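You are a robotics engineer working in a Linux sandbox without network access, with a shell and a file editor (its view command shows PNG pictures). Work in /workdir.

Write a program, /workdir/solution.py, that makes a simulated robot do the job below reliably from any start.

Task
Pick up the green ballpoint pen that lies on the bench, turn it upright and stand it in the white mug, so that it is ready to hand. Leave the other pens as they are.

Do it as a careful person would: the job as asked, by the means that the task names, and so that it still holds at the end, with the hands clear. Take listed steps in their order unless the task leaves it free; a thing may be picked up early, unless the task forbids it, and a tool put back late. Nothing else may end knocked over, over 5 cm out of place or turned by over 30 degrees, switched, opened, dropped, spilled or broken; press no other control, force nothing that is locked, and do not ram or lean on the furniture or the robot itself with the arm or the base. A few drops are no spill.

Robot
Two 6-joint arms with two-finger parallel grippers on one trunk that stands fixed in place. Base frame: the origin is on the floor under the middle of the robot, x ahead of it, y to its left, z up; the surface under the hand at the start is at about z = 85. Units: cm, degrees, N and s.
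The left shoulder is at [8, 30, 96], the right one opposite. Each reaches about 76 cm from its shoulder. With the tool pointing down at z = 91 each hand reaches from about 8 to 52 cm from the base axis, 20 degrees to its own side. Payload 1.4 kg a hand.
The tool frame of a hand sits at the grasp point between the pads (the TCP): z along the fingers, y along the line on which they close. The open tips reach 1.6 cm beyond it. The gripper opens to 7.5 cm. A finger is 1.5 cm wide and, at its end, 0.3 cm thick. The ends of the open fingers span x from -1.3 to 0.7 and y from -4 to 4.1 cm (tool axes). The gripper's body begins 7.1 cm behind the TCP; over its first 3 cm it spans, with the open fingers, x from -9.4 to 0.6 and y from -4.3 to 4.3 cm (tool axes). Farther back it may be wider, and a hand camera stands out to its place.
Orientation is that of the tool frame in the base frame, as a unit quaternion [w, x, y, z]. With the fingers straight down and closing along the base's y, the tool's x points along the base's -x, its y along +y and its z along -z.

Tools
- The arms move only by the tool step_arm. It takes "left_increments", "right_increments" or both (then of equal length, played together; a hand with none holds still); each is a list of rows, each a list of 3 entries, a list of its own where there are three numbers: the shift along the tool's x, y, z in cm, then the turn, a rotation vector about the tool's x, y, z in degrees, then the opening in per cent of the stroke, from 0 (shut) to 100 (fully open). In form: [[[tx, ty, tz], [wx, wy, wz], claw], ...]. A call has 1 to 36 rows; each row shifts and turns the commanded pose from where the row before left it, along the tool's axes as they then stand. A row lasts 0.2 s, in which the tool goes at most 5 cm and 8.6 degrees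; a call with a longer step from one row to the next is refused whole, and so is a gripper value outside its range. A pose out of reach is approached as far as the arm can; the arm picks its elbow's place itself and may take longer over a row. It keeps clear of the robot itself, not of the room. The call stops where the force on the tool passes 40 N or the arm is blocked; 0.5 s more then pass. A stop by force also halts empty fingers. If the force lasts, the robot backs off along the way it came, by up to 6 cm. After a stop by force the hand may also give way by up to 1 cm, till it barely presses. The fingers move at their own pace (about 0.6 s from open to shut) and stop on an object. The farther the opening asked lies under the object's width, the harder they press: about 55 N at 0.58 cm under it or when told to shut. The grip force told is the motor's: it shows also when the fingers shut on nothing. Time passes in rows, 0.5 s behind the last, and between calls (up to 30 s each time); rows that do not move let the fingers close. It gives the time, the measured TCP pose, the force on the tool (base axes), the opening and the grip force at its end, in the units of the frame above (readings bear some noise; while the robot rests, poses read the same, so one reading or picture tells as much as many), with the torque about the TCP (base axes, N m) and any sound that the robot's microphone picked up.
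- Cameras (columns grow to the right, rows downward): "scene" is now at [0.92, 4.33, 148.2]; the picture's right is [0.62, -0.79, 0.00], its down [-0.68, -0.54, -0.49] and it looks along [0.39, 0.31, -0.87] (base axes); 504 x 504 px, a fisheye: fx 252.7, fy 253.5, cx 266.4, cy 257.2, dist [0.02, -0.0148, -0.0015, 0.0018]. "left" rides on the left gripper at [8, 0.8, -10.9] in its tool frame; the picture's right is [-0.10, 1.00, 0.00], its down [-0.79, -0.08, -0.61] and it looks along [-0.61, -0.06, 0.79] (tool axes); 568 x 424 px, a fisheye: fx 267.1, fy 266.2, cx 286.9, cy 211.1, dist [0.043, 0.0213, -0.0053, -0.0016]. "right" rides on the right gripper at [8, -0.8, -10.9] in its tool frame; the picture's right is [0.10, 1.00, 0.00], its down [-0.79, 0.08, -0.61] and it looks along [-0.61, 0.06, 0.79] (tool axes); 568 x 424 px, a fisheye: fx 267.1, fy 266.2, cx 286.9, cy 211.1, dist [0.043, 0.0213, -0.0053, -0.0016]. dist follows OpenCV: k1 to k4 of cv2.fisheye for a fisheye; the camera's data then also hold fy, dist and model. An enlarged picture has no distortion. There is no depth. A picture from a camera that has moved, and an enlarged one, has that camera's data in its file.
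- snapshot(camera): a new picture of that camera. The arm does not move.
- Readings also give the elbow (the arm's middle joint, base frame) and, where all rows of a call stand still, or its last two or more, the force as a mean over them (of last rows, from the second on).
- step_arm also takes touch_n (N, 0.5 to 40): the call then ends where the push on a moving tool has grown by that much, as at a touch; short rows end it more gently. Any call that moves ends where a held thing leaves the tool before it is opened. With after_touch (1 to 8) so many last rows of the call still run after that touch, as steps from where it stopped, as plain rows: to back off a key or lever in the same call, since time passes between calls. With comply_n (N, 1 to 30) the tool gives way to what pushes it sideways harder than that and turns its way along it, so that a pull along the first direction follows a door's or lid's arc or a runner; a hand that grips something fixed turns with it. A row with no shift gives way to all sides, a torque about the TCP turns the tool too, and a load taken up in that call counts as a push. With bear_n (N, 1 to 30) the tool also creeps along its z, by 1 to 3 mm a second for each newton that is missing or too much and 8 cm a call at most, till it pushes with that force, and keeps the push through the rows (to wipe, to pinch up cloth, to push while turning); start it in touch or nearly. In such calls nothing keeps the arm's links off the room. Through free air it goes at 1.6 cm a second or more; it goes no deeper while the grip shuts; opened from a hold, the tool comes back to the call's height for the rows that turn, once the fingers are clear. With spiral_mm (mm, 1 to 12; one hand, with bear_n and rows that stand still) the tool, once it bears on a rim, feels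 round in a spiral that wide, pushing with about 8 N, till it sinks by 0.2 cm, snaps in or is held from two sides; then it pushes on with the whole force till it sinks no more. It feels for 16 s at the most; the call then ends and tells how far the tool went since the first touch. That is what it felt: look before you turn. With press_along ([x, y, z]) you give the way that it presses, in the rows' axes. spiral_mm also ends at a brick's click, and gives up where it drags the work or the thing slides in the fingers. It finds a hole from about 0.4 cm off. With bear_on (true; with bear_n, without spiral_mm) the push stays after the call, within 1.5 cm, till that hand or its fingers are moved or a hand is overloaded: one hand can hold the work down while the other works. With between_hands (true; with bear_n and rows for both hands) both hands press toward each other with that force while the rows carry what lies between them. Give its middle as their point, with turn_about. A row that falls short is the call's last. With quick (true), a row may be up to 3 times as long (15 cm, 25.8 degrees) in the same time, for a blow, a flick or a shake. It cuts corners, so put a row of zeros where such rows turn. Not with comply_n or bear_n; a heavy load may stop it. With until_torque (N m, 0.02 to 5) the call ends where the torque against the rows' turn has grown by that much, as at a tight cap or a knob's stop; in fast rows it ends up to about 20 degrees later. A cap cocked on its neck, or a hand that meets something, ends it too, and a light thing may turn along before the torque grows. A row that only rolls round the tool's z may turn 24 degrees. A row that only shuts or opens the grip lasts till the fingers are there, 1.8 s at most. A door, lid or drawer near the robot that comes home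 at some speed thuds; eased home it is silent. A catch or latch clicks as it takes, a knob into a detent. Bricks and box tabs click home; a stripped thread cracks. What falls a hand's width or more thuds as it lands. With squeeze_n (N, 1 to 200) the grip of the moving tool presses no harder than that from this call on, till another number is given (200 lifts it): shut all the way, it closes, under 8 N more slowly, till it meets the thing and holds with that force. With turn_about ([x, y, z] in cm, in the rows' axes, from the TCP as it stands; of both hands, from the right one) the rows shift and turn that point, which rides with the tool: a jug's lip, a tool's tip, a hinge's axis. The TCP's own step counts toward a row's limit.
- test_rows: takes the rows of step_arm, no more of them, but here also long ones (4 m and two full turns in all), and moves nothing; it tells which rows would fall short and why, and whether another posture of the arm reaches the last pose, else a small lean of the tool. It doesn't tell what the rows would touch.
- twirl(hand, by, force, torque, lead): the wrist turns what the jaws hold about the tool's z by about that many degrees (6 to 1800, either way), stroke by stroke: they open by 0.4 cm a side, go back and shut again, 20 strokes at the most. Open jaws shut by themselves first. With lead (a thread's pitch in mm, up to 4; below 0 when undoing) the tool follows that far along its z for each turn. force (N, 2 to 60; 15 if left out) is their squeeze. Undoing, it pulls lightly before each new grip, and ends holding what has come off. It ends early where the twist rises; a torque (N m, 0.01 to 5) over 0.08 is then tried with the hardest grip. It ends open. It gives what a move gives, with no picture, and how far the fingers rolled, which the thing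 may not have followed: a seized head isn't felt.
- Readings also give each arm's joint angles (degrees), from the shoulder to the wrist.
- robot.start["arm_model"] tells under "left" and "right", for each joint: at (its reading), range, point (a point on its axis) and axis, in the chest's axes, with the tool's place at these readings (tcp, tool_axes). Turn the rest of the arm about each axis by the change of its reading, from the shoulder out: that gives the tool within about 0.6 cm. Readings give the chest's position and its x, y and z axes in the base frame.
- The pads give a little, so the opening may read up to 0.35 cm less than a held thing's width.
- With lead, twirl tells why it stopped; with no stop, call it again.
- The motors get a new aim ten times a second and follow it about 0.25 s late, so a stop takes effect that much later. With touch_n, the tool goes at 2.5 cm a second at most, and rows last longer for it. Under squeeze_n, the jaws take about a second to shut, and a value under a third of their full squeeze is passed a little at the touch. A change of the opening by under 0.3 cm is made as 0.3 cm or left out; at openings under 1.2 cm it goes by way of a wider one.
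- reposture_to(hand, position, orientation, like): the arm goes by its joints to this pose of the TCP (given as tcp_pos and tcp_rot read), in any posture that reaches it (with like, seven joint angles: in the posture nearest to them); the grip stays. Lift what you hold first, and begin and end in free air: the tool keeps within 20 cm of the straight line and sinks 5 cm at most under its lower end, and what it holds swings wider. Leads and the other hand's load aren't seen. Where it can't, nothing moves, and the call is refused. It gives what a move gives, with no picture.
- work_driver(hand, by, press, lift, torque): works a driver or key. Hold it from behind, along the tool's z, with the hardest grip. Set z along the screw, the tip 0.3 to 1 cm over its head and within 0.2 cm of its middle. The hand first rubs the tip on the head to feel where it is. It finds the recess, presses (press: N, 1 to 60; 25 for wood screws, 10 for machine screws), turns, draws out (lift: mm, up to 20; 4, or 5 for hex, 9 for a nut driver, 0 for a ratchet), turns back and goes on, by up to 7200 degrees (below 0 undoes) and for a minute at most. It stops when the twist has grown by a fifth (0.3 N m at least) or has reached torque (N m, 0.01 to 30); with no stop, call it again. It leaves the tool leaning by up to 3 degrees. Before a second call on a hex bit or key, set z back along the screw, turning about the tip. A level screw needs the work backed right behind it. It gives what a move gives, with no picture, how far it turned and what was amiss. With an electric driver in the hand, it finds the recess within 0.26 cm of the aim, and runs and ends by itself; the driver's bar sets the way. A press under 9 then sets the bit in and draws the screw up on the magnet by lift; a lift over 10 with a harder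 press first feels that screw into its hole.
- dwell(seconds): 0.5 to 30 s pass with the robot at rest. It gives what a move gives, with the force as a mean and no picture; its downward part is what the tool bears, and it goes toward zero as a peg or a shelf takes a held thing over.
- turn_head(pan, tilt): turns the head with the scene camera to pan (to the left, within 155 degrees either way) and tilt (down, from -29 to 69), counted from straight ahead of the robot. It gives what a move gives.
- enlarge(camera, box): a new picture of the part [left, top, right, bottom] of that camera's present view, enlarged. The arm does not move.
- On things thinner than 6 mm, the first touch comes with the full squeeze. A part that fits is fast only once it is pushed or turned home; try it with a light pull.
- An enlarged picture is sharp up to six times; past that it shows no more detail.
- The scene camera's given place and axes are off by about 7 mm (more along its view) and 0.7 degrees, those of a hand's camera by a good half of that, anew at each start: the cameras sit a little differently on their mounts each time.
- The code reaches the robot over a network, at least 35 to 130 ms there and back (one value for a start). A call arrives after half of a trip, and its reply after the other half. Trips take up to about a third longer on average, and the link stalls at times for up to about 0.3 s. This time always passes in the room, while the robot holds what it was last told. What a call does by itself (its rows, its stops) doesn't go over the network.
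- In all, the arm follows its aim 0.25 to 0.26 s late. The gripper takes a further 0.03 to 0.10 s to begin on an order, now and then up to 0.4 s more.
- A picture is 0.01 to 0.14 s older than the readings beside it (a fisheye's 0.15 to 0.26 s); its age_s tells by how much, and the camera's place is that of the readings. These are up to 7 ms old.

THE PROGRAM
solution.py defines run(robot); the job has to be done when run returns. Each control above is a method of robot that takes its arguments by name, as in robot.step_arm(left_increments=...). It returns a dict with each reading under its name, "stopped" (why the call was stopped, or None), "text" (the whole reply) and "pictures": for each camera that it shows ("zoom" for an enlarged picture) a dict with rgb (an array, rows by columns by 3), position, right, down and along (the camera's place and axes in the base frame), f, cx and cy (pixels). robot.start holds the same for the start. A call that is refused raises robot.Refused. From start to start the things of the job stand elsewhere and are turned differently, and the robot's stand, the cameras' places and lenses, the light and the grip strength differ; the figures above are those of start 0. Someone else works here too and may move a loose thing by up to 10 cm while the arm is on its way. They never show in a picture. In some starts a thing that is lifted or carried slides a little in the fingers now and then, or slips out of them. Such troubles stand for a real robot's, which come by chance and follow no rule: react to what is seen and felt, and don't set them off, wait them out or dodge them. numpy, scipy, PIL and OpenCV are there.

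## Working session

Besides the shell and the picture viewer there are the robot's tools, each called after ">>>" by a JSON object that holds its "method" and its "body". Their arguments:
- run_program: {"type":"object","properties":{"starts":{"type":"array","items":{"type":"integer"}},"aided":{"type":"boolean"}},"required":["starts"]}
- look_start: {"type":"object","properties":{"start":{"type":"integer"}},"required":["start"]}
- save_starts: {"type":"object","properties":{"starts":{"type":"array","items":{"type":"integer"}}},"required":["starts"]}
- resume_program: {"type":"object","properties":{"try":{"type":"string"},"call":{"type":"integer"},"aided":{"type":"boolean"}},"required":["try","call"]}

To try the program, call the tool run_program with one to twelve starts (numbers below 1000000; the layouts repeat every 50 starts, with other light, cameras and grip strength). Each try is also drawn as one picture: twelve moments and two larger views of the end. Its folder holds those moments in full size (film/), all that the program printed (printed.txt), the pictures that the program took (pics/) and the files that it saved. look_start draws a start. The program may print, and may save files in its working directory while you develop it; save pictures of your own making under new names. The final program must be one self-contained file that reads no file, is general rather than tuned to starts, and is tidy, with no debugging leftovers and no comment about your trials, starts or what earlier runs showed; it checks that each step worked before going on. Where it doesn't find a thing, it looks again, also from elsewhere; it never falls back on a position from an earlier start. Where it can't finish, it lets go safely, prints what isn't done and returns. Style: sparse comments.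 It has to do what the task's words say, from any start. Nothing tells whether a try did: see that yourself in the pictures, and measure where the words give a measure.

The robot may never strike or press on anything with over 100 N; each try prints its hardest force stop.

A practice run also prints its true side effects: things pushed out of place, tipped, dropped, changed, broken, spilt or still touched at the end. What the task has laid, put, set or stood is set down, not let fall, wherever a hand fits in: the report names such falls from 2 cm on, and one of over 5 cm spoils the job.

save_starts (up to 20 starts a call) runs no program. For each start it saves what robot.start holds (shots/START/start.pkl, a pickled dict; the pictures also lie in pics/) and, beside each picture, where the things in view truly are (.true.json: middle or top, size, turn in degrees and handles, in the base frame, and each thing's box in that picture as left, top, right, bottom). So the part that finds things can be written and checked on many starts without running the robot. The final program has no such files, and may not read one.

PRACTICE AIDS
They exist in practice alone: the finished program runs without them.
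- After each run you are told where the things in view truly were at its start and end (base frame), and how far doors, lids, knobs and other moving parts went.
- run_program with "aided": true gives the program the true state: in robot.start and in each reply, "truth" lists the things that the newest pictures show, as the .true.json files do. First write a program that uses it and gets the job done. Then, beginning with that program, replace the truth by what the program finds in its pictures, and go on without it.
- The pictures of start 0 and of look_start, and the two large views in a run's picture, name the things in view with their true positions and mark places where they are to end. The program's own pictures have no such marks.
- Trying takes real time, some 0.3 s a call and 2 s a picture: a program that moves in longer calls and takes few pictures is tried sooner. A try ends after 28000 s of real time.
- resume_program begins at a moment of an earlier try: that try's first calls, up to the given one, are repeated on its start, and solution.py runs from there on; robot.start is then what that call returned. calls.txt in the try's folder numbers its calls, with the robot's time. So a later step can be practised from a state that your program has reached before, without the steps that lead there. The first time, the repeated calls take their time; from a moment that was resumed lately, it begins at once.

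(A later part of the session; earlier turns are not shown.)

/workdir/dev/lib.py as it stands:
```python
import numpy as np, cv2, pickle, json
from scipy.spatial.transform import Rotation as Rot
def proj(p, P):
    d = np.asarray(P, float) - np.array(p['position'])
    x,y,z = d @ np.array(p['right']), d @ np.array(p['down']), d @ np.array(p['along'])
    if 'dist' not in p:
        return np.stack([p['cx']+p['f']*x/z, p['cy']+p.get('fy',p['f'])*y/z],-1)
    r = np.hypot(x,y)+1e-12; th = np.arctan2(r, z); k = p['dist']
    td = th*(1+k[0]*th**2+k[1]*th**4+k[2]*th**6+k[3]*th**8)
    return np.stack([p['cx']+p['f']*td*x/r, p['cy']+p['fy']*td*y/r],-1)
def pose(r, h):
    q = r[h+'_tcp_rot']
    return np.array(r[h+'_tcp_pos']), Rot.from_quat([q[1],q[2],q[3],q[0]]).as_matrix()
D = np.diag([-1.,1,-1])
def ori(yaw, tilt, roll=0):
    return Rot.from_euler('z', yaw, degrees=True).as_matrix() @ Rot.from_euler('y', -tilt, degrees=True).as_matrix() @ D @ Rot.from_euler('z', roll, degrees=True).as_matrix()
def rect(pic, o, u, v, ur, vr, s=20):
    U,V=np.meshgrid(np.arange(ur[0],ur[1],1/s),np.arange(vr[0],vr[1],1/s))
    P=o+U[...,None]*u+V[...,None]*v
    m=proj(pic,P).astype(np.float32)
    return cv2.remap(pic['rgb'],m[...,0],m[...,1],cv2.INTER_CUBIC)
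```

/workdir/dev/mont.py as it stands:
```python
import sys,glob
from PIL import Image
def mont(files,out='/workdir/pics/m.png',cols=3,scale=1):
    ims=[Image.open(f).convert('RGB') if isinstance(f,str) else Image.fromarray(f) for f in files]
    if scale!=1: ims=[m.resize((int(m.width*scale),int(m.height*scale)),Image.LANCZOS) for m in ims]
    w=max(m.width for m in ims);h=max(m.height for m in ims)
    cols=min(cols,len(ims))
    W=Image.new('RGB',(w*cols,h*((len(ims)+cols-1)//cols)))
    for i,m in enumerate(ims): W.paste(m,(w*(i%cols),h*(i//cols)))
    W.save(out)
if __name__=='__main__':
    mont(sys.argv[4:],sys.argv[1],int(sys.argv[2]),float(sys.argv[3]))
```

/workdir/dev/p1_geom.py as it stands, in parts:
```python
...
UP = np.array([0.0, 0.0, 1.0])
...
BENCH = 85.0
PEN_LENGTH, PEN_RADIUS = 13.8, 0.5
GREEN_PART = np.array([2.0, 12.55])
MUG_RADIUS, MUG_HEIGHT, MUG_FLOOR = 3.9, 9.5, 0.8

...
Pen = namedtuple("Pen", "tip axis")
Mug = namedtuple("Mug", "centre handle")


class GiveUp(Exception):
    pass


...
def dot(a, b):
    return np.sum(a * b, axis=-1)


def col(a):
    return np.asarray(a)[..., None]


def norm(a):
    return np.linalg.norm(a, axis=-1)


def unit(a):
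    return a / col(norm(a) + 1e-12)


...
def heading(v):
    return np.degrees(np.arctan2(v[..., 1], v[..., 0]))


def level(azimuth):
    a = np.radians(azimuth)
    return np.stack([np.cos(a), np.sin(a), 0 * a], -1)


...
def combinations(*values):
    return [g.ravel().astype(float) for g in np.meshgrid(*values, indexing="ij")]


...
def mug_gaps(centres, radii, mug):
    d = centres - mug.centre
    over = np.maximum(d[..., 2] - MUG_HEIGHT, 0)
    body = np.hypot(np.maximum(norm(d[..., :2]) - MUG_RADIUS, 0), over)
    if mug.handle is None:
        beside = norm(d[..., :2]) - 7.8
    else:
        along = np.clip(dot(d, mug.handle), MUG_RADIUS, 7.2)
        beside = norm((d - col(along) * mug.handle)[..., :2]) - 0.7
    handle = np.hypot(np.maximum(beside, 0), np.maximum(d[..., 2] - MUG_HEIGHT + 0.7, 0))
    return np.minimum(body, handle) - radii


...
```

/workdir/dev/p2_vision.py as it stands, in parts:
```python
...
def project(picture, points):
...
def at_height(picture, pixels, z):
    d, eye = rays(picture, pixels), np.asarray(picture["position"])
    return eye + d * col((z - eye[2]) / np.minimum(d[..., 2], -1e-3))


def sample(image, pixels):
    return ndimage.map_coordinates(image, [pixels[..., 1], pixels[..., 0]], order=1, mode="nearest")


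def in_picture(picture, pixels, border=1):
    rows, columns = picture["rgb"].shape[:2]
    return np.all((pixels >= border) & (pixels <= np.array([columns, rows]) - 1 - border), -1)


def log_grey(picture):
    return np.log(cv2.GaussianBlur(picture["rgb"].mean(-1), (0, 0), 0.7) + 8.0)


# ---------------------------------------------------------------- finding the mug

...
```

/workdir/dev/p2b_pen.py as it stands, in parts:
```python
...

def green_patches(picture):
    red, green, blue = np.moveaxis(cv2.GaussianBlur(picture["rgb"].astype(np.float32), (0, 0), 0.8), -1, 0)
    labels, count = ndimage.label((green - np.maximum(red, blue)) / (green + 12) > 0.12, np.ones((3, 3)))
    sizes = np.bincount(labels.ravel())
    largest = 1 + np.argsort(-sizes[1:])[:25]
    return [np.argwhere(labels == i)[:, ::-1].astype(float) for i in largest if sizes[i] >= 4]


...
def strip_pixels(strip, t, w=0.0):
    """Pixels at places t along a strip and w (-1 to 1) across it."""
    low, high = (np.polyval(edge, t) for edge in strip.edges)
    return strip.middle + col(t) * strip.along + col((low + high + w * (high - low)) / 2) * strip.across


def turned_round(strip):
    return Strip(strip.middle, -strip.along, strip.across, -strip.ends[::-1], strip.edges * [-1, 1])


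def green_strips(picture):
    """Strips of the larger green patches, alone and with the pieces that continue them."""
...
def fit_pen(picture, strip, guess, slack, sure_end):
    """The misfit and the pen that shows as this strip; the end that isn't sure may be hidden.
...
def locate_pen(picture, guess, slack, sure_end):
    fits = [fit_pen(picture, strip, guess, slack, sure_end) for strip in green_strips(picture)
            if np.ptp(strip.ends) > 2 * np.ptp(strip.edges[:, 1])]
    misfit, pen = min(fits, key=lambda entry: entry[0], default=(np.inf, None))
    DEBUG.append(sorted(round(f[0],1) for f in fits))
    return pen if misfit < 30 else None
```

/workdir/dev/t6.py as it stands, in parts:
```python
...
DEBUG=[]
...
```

```bash
cd /workdir/dev; cat > t8.py <<'E'
import glob,pickle,time
exec(open('p1_geom.py').read()+open('p2_vision.py').read()+open('p2b_pen.py').read())
from mont import mont
np.set_printoptions(precision=3,suppress=True,linewidth=200)
L=pickle.load(open(f'../runs/008_start1/log.pkl','rb'))
out=[]
for k in (2,9,12,13):
    pic=L[k]['zoom']
    st=max([s for s in green_strips(pic) if np.ptp(s.ends)>4*np.ptp(s.edges[:,1])],key=lambda s:np.ptp(s.ends))
    t,w=np.meshgrid(np.linspace(st.ends[0]-30,st.ends[1]+30,1000),np.linspace(-1.6,1.6,240))
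    px=strip_pixels(st,t,w)
    im=np.stack([sample(pic['rgb'][...,c],px) for c in range(3)],-1)
    im=(255*(im/255.)**0.6).astype(np.uint8)
    for y in (45,195): im[y,::4]=(255,0,255)
    out.append(im)
    print(pic['f'],np.ptp(st.edges[:,1]),np.ptp(st.edges[:,0])*np.ptp(st.ends))
mont(out,cols=1)
E
python t8.py
```

```text
887.3 41.245132221319864 23.197065589776347
479.2 28.48429787219638 0.2339257377482496
354.0 29.12151699588792 2.6486040012413015
355.2 29.161094663957492 2.3255867825650376
```

View /workdir/pics/m.png

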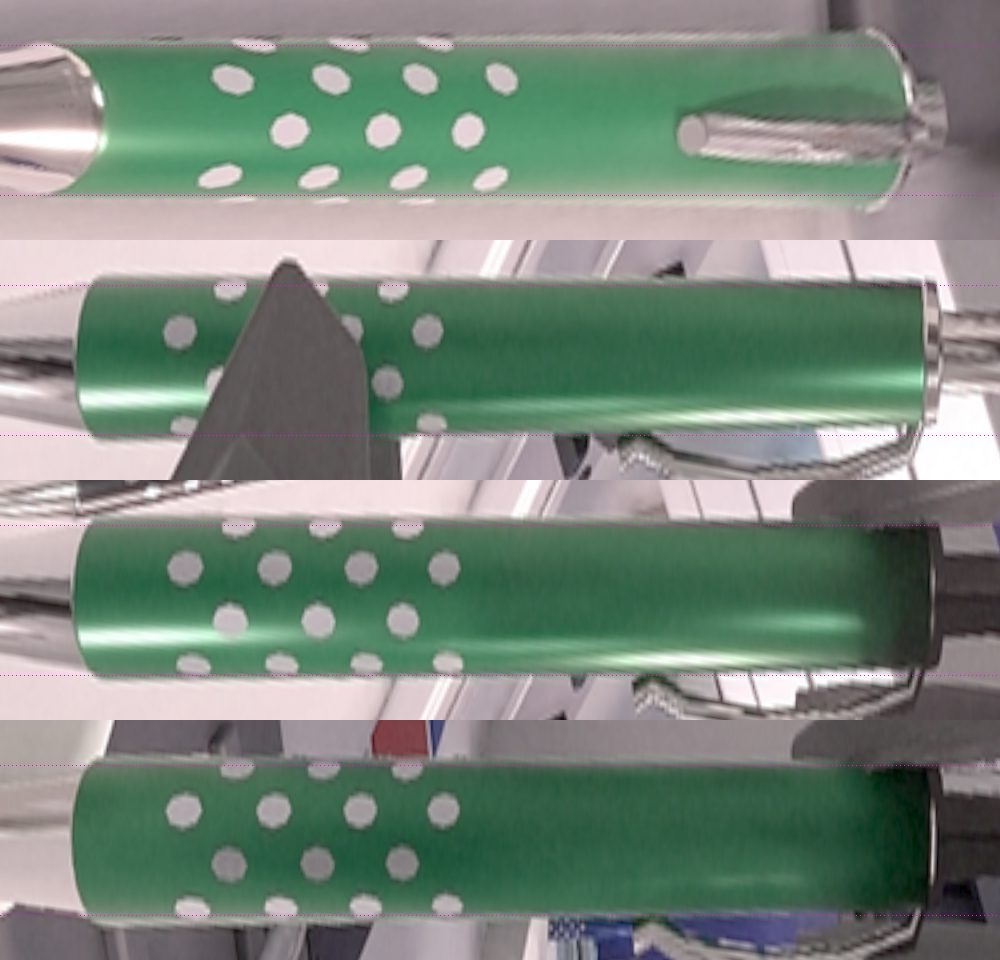

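```bash
cd /workdir/dev; python - <<'E'
s=open('p2b_pen.py').read()
s=s.replace('''def turned_round(strip):''','''def sharpened(picture, strip):
    """The strip with its edges moved onto the steepest change of colour."""
    share, offsets = np.linspace(0, 1, 80), np.arange(-6, 6.1, 0.25)
    t = strip.ends[0] + (0.04 + 0.9 * share) * np.ptp(strip.ends)
    first, last = combinations(np.arange(-3, 3.1, 0.2), np.arange(-3, 3.1, 0.2))
    moves = first[:, None] + share * (last - first)[:, None]
    edges = []
    for edge, side in zip(strip.edges, (-1, 1)):
        pixels = strip_pixels(strip, t, side) + offsets[:, None, None] * strip.across
        colours = np.stack([sample(picture["rgb"][..., c].astype(float), pixels) for c in range(3)], -1)
        slope = ndimage.gaussian_filter1d(colours, 2.5, axis=0, order=1)
        steep = norm(slope) + 3 * np.maximum(side * (slope[..., 0] + slope[..., 2] - 2 * slope[..., 1]), 0)
        steep = steep / (steep.max(0) + 2.0)
        best = np.argmax(sample(steep, np.stack(np.broadcast_arrays(np.arange(len(t)), (moves + 6) * 4), -1)).sum(-1))
        edges.append(edge + np.polyfit(t, moves[best], 1))
    return strip._replace(edges=np.array(edges))


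def turned_round(strip):''')
s=s.replace("fit_pen(picture, strip, guess, slack, sure_end) for strip","fit_pen(picture, sharpened(picture, strip), guess, slack, sure_end) for strip")
open('p2b_pen.py','w').write(s)
E
sed -i 's/key=lambda s:np.ptp(s.ends))$/key=lambda s:np.ptp(s.ends)); st=sharpened(pic,st)/' t7.py t8.py
python t7.py | sed 's/np.float64//g; s/array//g' | cut -c1-70; python t8.py
```

```text
009_start11/ 10.57 [0.909 0.946]
009_start14/ 10.94 [0.952 0.955]
009_start18/ 10.58 [0.888 0.99 ]
009_start19/ 10.52 [1.008 0.697]
009_start2/l 10.4 [0.908 0.916]
009_start20/ 10.83 [1.075 0.593]
009_start24/ 10.58 [0.998 0.713]
009_start3/l 10.5 [1.002 0.694]
009_start31/ 10.49 [0.874 0.947]
009_start34/ 10.81 [0.889 0.972]
009_start4/l 10.53 [0.899 0.921]
009_start5/l 10.62 [0.893 0.977]
{'name': 'blank ballpoint pen', 'centre': [60.6, -10.1, 85.8], 'size':
007 2 hover right [-4.673  6.247] 10.92 [0.951 0.888] [1.   0.   0.02]
007 3 low right [-4.564  6.184] 10.75 [0.963 0.925] [1.   0.01 0.03] [
007 4 down right [-4.623  6.195] 10.82 [0.954 0.926] [1.   0.01 0.03] 
007 8 offer scene [-4.793  5.805] 10.6 [0.915 0.931] [1.   0.01 0.03] 
007 9 pretake left [-3.748  7.577] 11.32 [0.944 0.948] [1.   0.01 0.03
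007 10 take left [-3.857  7.65 ] 11.51 [0.94  0.951] [1.   0.01 0.03] 
007 11 take scene [-4.723  5.739] 10.46 [0.927 0.918] [1.   0.01 0.03]
007 12 taken left [-3.877  7.671] 11.55 [0.936 0.948] [1.   0.01 0.03]
007 13 over left [-2.138  7.264] 9.4 [1.093 1.043] [1.   0.01 0.03] [1
007 14 over scene [-4.722  5.805] 10.53 [0.713 1.04 ] [1.   0.01 0.03]
008 2 hover right [-4.663  6.268] 10.93 [0.946 0.894] [1.   0.   0.02]
008 3 low right [-4.54   6.261] 10.8 [0.956 0.925] [1.   0.01 0.03] [1
008 8 offer scene [-5.412  6.522] 11.93 [0.72  0.702] [1.   0.   0.02]
008 9 pretake left [-4.619  6.301] 10.92 [1.009 0.954] [0.59 0.62 0.52
008 10 take left [-4.752  6.293] 11.04 [1.005 1.006] [0.59 0.62 0.52] 
008 11 take scene [-5.241  5.223] 10.46 [1.078 0.876] [0.59 0.62 0.52]
008 12 taken left [-4.566  6.464] 11.03 [1.004 1.01 ] [0.6  0.61 0.52]
008 13 over left [-2.981  7.551] 10.53 [1.038 0.979] [ 0.02 -0.02  1. 
008 14 over scene [-4.639  3.169] 7.81 [1.172 1.402] [ 0.02 -0.02  1. 
887.3 42.67677876415666 22.085954478665233
479.2 28.812844125744174 5.766074262251759
354.0 30.67920785137105 6.648604001241304
355.2 30.745364559641303 9.214475671453936
```

View /workdir/pics/m.png

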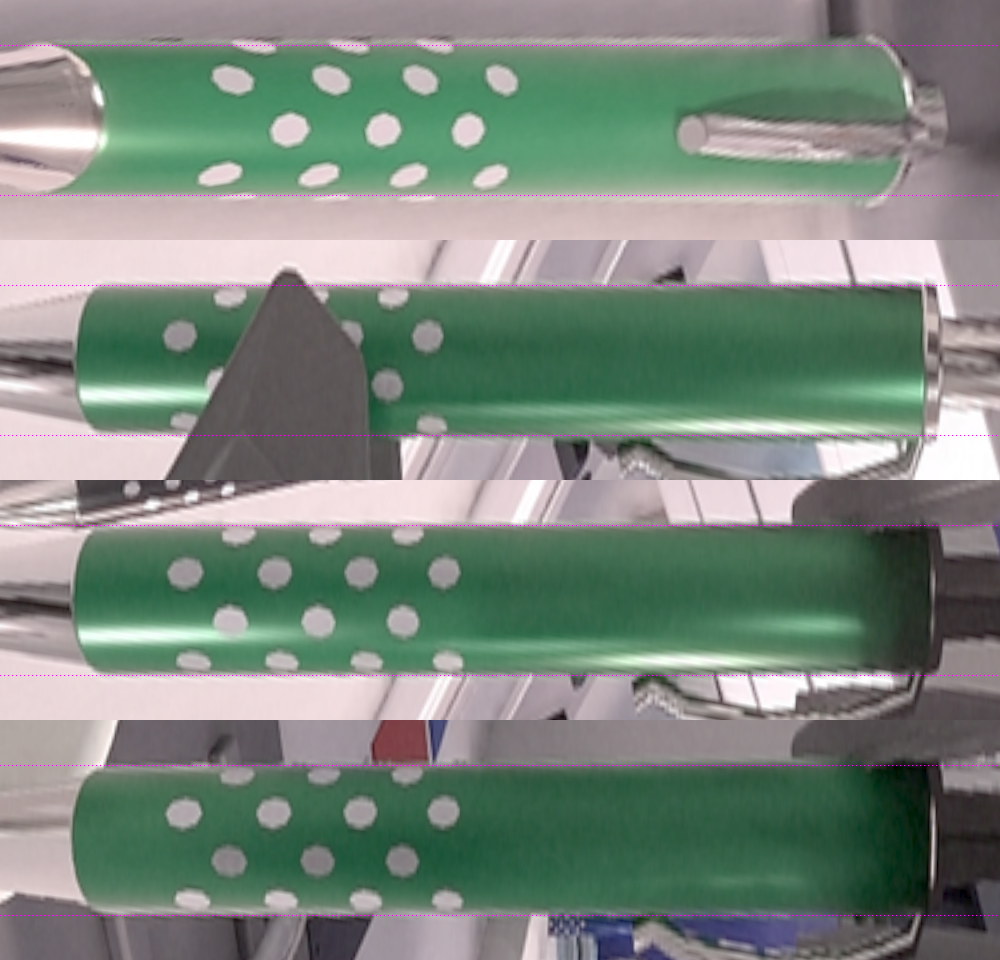

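```bash
cd /workdir/dev; python - <<'E'
import re
s=open('p1_geom.py').read()
s=s.replace("PEN_LENGTH, PEN_RADIUS = 13.8, 0.5\nGREEN_PART = np.array([2.0, 12.55])","PEN_LENGTH, PEN_RADIUS = 13.8, 0.49\nGREEN_PART = np.array([1.85, 12.5])")
s=s.replace("MUG_RADIUS, MUG_HEIGHT, MUG_FLOOR = 3.9, 9.5, 0.8","MUG_RADIUS, MUG_HEIGHT, MUG_FLOOR = 3.9, 9.5, 1.1")
s=s.replace('''Mug = namedtuple("Mug", "centre handle")


class GiveUp(Exception):
    pass
''','''# A mug's handle may point in any of the listed directions.
Mug = namedtuple("Mug", "centre handles")


class Setback(Exception):
    """A step did not work; the job is taken up again from a new look."""
''')
a=s.index("    if mug.handle is None:"); b=s.index("    handle = np.hypot")
s=s[:a]+'''    outwards = (d @ mug.handles.T).max(-1)
    along = np.clip(outwards, MUG_RADIUS, 7.2)
    beside = np.sqrt(np.maximum(dot(d[..., :2], d[..., :2]) - 2 * along * outwards + along ** 2, 0)) - 0.7
'''+s[b:]
open('p1_geom.py','w').write(s)

s=open('p2_vision.py').read()
a=s.index("# ---------------------------------------------------------------- finding the mug")
s=s[:a]+'''def open_view(picture, centres, radii):
    """1 at the pixels that none of the balls covers, else 0."""
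    mask = np.ones(picture["rgb"].shape[:2], np.uint8)
    depths = (centres - picture["position"]) @ picture["along"]
    for pixel, radius, depth in zip(project(picture, centres), radii, depths):
        if depth > 10:
            cv2.circle(mask, (int(pixel[0]), int(pixel[1])), int(picture["f"] * (radius + 0.5) / depth), 0, -1)
    return mask


def visible(picture, pixels):
    return ndimage.map_coordinates(picture["open"], [pixels[..., 1], pixels[..., 0]], order=0) > 0


# ---------------------------------------------------------------- finding the mug

def rim_scores(picture, centres):
    """How well a bright ring of the rim's size, darker inside, fits round each centre (1 at best)."""
    grey = log_grey(picture)
    total, count = 0.0, 0
    for way in level(np.arange(0, 360, 10)):
        pixels = [project(picture, centres + MUG_HEIGHT * UP + r * way) for r in MUG_RADIUS + np.array([-0.7, -0.2, 0.3])]
        inner, rim, outer = (sample(grey, uv) for uv in pixels)
        outside = np.tanh((rim - outer) / 0.06)
        edges = 0.55 * np.tanh((rim - inner) / 0.12) + 0.45 * np.maximum(outside, -0.5 * outside)
        seen = visible(picture, pixels[1])
        total, count = total + np.maximum(edges, 0) * seen * (inner > rim - 1.2), count + seen
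    return total / np.maximum(count, 24)


def best_rims(picture, middle, reach, step, count=1):
    x, y = combinations(*(m + np.arange(-r, r + step / 2, step) for m, r in zip(middle[:2], np.broadcast_to(reach, 2))))
    centres = np.stack([x, y, np.full(len(x), BENCH)], -1)
    scores, found = rim_scores(picture, centres), []
    for _ in range(count):
        i = np.argmax(scores)
        found.append((centres[i], scores[i]))
        scores = np.where(norm(centres - centres[i]) > MUG_RADIUS, scores, 0)
    return found


HANDLE_LINE = np.array([(4.5, 8.1), (5.3, 8.3), (6.3, 7.8), (6.95, 6.6), (7.05, 5.4), (6.6, 4.0), (5.7, 2.6), (4.6, 1.8)])


def find_handles(picture, centre):
    """The level directions in which the outline of a handle fits well or can't be seen."""
    grey, eye = log_grey(picture), np.asarray(picture["position"])
    line = ndimage.zoom(HANDLE_LINE, (4, 1), order=1)
    slope = unit(np.gradient(line, axis=0))
    out = level(np.arange(0, 360, 3))[:, None]
    points = centre + line[:, :1] * out + line[:, 1:] * UP
    tangent, side = slope[:, :1] * out + slope[:, 1:] * UP, np.cross(UP, out)
    view = unit(points - eye)
    across = unit(np.cross(view, tangent))
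    half = np.hypot(0.65 * dot(across, side), 0.4 * dot(across, np.cross(side, tangent)))
    towards_eye = points[..., None, :] - col(np.arange(0.3, 12, 0.3)) * view[..., None, :] - centre
    behind = ((norm(towards_eye[..., :2]) < MUG_RADIUS + 0.3) & (towards_eye[..., 2] < MUG_HEIGHT + 0.2)).any(-1)
    seen = ~behind & visible(picture, project(picture, points))
    edges = 0.0
    for sign in (1, -1):
        steps = [np.abs(sample(grey, project(picture, points + sign * col(half + d + 0.12) * across))
                        - sample(grey, project(picture, points + sign * col(half + d - 0.12) * across)))
                 for d in (-0.1, 0.0, 0.1)]
        edges = edges + 0.5 * np.tanh(np.max(steps, 0) / 0.08)
    scores = (edges * seen).sum(-1) / (seen.sum(-1) + 2)
    return out[(scores >= 0.93 * scores.max()) | (2 * seen.sum(-1) < (~behind).sum(-1)), 0]
'''
a=s.index("def in_picture"); b=s.index("def log_grey")
s=s[:a]+s[b:]
open('p2_vision.py','w').write(s)

s=open('p2b_pen.py').read()
s=re.sub(r"    DEBUG.append.*\n","",s)
s=s.replace("def green_patches(picture):","def green_patches(picture, least=0.12):").replace("labels, count = ndimage.label((green - np.maximum(red, blue)) / (green + 12) > 0.12, np.ones((3, 3)))","labels, _ = ndimage.label((green - np.maximum(red, blue)) / (green + 12) > least, np.ones((3, 3)))")
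open('p2b_pen.py','w').write(s)
E
cat > t3.py <<'E'
import time,glob,pickle
exec(open('p1_geom.py').read()+open('p2_vision.py').read()+open('p2b_pen.py').read())
np.set_printoptions(precision=2,suppress=True,linewidth=200)
for f in sorted(glob.glob('../runs/009_*/log.pkl')):
    L=pickle.load(open(f,'rb'))
    for l in L: l['zoom']['open']=np.ones(l['zoom']['rgb'].shape[:2],np.uint8)
    m=[t for t in L[1]['truth'] if t['name']=='mug'][0]
    h=level(m['yaw']); mc=np.array(m['centre'])-1.9*h; mc[2]=85
    t=time.time()
    F=best_rims(L[2]['zoom'],(56,0),(26,42),0.3,3); c=F[0][0]
    t=time.time()-t
    c2,s2=best_rims(L[1]['zoom'],c,1.5,0.1)[0]
    H=find_handles(L[1]['zoom'],c2)
    P=[at_height(L[2]['zoom'],p.mean(0),86)[:2].round().tolist()+[len(p)] for p in green_patches(L[2]['zoom'],0.04)]
    print(f[8:20],c-mc,np.array([s for _,s in F]),c2-mc,round(s2,2),round(t,1),m['yaw'],heading(H),[p for p in P if p[0]<85])
E
python t3.py; python t6.py 2>&1 | tail -3
```

```text
009_start11/ [-1.  -0.3  0. ] [0.85 0.64 0.63] [-1.  -0.5  0. ] 0.94 0.4 3.0 [3.] [[60.0, -10.0, 115]]
009_start14/ [0.73 0.48 0.  ] [0.75 0.64 0.62] [0.73 0.18 0.  ] 0.81 0.4 -16.0 [-18.] [[62.0, -5.0, 163]]
009_start18/ [0.05 1.26 0.  ] [0.87 0.61 0.6 ] [0.05 1.36 0.  ] 0.99 0.3 -23.0 [-24. -21.] [[61.0, -8.0, 154]]
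009_start19/ [-0.4 -0.   0. ] [0.94 0.61 0.6 ] [-0.2  0.1  0. ] 1.0 0.3 87.0 [84. 87.] [[66.0, -15.0, 123]]
009_start2/l [-1.31 -1.14  0.  ] [0.97 0.62 0.61] [-1.61 -1.14  0.  ] 0.99 0.4 112.0 [111. 114.] [[59.0, -6.0, 146]]
009_start20/ [-0.76  0.59  0.  ] [0.76 0.64 0.63] [-0.76  0.49  0.  ] 0.8 0.3 15.0 [15.] [[60.0, -10.0, 120]]
009_start24/ [-1.04 -0.03  0.  ] [0.94 0.65 0.62] [-1.04 -0.03  0.  ] 0.93 0.3 156.0 [156. 159.] [[55.0, -15.0, 163]]
009_start3/l [0.21 0.56 0.  ] [0.91 0.62 0.6 ] [0.31 0.56 0.  ] 0.99 0.4 68.0 [66. 69.] [[67.0, -14.0, 117]]
009_start31/ [-0.62 -1.97  0.  ] [0.9  0.63 0.61] [-0.52 -1.97  0.  ] 0.98 0.4 -134.0 [-150. -135.  -39.] [[65.0, -11.0, 142]]
009_start34/ [ 0.67 -0.62  0.  ] [0.85 0.63 0.62] [ 0.57 -0.72  0.  ] 0.95 0.4 21.0 [  12.   21.   24. -126. -120. -117.] [[62.0, -6.0, 119]]
009_start4/l [-0.28  0.43  0.  ] [0.85 0.66 0.63] [-0.28  0.33  0.  ] 0.95 0.4 -111.0 [-111.  -27.] [[61.0, -9.0, 108]]
009_start5/l [ 0.27 -0.8   0.  ] [0.89 0.63 0.62] [ 0.27 -0.7   0.  ] 0.99 0.4 -88.0 [-90. -87. -84.] [[62.0, -10.0, 111]]
    print(k,l['tag'],None if pen is None else (pen_point(pen,6.35)-c,pen.axis,ax),DEBUG[-1],round(time.time()-t,2))
                                                                                  ~~~~~^^^^
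IndexError: list index out of range
```

```bash
cd /workdir/dev; cat > t9.py <<'E'
import time,glob,pickle
exec(open('p1_geom.py').read()+open('p2_vision.py').read()+open('p2b_pen.py').read())
from mont import mont
out=[]
for s in (31,34,4,11,14,20):
    L=pickle.load(open(f'../runs/009_start{s}/log.pkl','rb'))
    out.append(L[1]['zoom']['rgb'])
mont(out,cols=3)
E
python t9.py
```

```text
(no output)
```

View /workdir/pics/m.png

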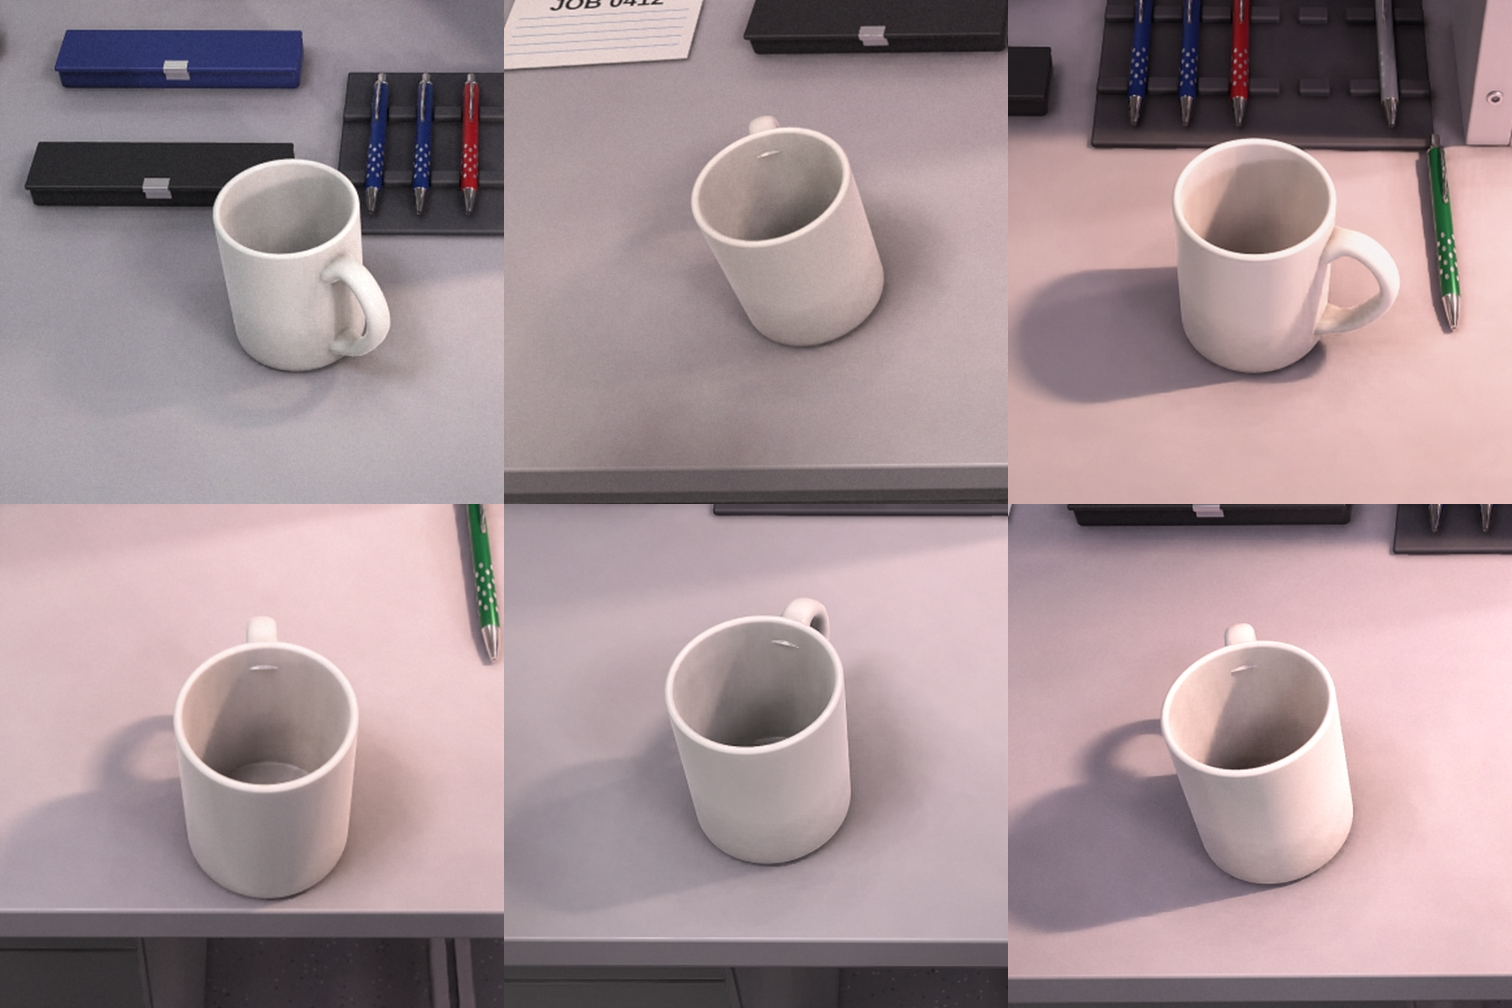

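```bash
cd /workdir/dev; python - <<'E'
s=open('p2_vision.py').read()
s=s.replace('''    total, count = 0.0, 0
''','''    total, count, before = 0.0, 0, None
''')
s=s.replace('''        seen = visible(picture, pixels[1])
        total, count = total + np.maximum(edges, 0) * seen * (inner > rim - 1.2), count + seen
''','''        even = 1.0 if before is None else np.exp(-((rim - before) / 0.2) ** 2)
        seen = visible(picture, pixels[1])
        total = total + np.maximum(edges, 0) * even * seen * (inner > rim - 1.2)
        count, before = count + seen, rim
''')
s=s.replace('''    scores = (edges * seen).sum(-1) / (seen.sum(-1) + 2)
''','''    white = np.median(sample(grey, project(picture, centre + MUG_HEIGHT * UP + (MUG_RADIUS - 0.2) * out)))
    bright = np.exp(2 * np.minimum(sample(grey, project(picture, points)) - white + 0.15, 0))
    scores = (edges * bright * seen).sum(-1) / (seen.sum(-1) + 2)
''').replace("0.93 * scores.max()","0.9 * scores.max()")
open('p2_vision.py','w').write(s)
E
python t3.py; sed -i 's/,DEBUG\[-1\],round/,round/; /DEBUG\[int/d' t6.py; python t6.py  | sed 's/np.float64//g; s/array//g'
```

```text
009_start11/ [-1.  -0.3  0. ] [0.84 0.5  0.48] [-1.  -0.5  0. ] 0.93 0.4 3.0 [3.] [[60.0, -10.0, 115]]
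009_start14/ [0.73 0.18 0.  ] [0.71 0.47 0.45] [0.73 0.18 0.  ] 0.79 0.4 -16.0 [-21. -18. -15.] [[62.0, -5.0, 163]]
009_start18/ [0.05 1.56 0.  ] [0.86 0.49 0.46] [0.05 1.36 0.  ] 0.98 0.3 -23.0 [-24. -21.] [[61.0, -8.0, 154]]
009_start19/ [-0.4 -0.   0. ] [0.93 0.47 0.46] [-0.2  0.1  0. ] 1.0 0.3 87.0 [84. 87. 90.] [[66.0, -15.0, 123]]
009_start2/l [-1.31 -1.14  0.  ] [0.95 0.51 0.48] [-1.61 -1.14  0.  ] 0.98 0.3 112.0 [111. 114.] [[59.0, -6.0, 146]]
009_start20/ [-0.76  0.59  0.  ] [0.73 0.49 0.47] [-0.86  0.49  0.  ] 0.76 0.3 15.0 [15.] [[60.0, -10.0, 120]]
009_start24/ [-1.04 -0.03  0.  ] [0.92 0.51 0.45] [-1.04 -0.03  0.  ] 0.92 0.3 156.0 [156. 159.] [[55.0, -15.0, 163]]
009_start3/l [0.21 0.56 0.  ] [0.91 0.48 0.47] [0.31 0.56 0.  ] 0.99 0.3 68.0 [66. 69.] [[67.0, -14.0, 117]]
009_start31/ [-0.62 -1.97  0.  ] [0.86 0.48 0.45] [-0.62 -1.97  0.  ] 0.97 0.3 -134.0 [-138. -135.] [[65.0, -11.0, 142]]
009_start34/ [ 0.67 -0.62  0.  ] [0.83 0.49 0.47] [ 0.57 -0.72  0.  ] 0.94 0.3 21.0 [18. 21. 24.] [[62.0, -6.0, 119]]
009_start4/l [-0.28  0.43  0.  ] [0.84 0.51 0.47] [-0.28  0.33  0.  ] 0.94 0.3 -111.0 [-111.] [[61.0, -9.0, 108]]
009_start5/l [ 0.27 -0.8   0.  ] [0.88 0.46 0.45] [ 0.27 -0.7   0.  ] 0.99 0.3 -88.0 [-90. -87. -84.] [[62.0, -10.0, 111]]
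2 hover (([-0.46,  0.48,  0.25]), ([ 1.  , -0.01,  0.01]), ([1.  , 0.  , 0.03])) 0.02
     tool: s 1.82 [3.64 0.38 5.51] [-0.83 -0.01  0.55]
3 low (([-0.24,  0.26,  0.12]), ([ 1.  , -0.01,  0.02]), ([1.  , 0.01, 0.  ])) 0.02
     tool: s 4.17 [1.67 0.25 2.54] [-0.84 -0.02  0.55]
4 down (([-0.85,  0.37,  0.2 ]), ([ 1.  , -0.01,  0.01]), ([1.  , 0.01, 0.  ])) 0.03
     tool: s 4.74 [0.51 0.2  0.75] [-0.82 -0.02  0.57]
7 lift None 0.03
9 pretake (([-0.26, -0.17,  0.8 ]), ([0.64, 0.55, 0.53]), ([0.6 , 0.63, 0.49])) 0.1
     tool: s 13.23 [-1.85 -1.01  4.96] [-0.94 -0.01 -0.35]
10 take (([-0.5 , -0.08,  0.69]), ([0.58, 0.6 , 0.55]), ([0.6 , 0.63, 0.49])) 0.07
     tool: s 11.57 [ 0.18 -0.67 -0.38] [-0.91 -0.01 -0.42]
12 taken (([-0.34,  0.04,  0.7 ]), ([0.59, 0.59, 0.55]), ([0.6 , 0.63, 0.5 ])) 0.03
     tool: s 11.75 [ 0.18  0.24 -0.42] [-0.91 -0.02 -0.41]
13 over (([0.24, 0.09, 1.56]), ([ 0.07, -0.07,  1.  ]), ([0.04, 0.01, 1.  ])) 0.03
     tool: s 11.65 [-0.03  0.1   0.09] [-0.95 -0.03 -0.32]
15 in None 0.03
17 floor None 0.03
18 open None 0.03
19 away None 0.04
```

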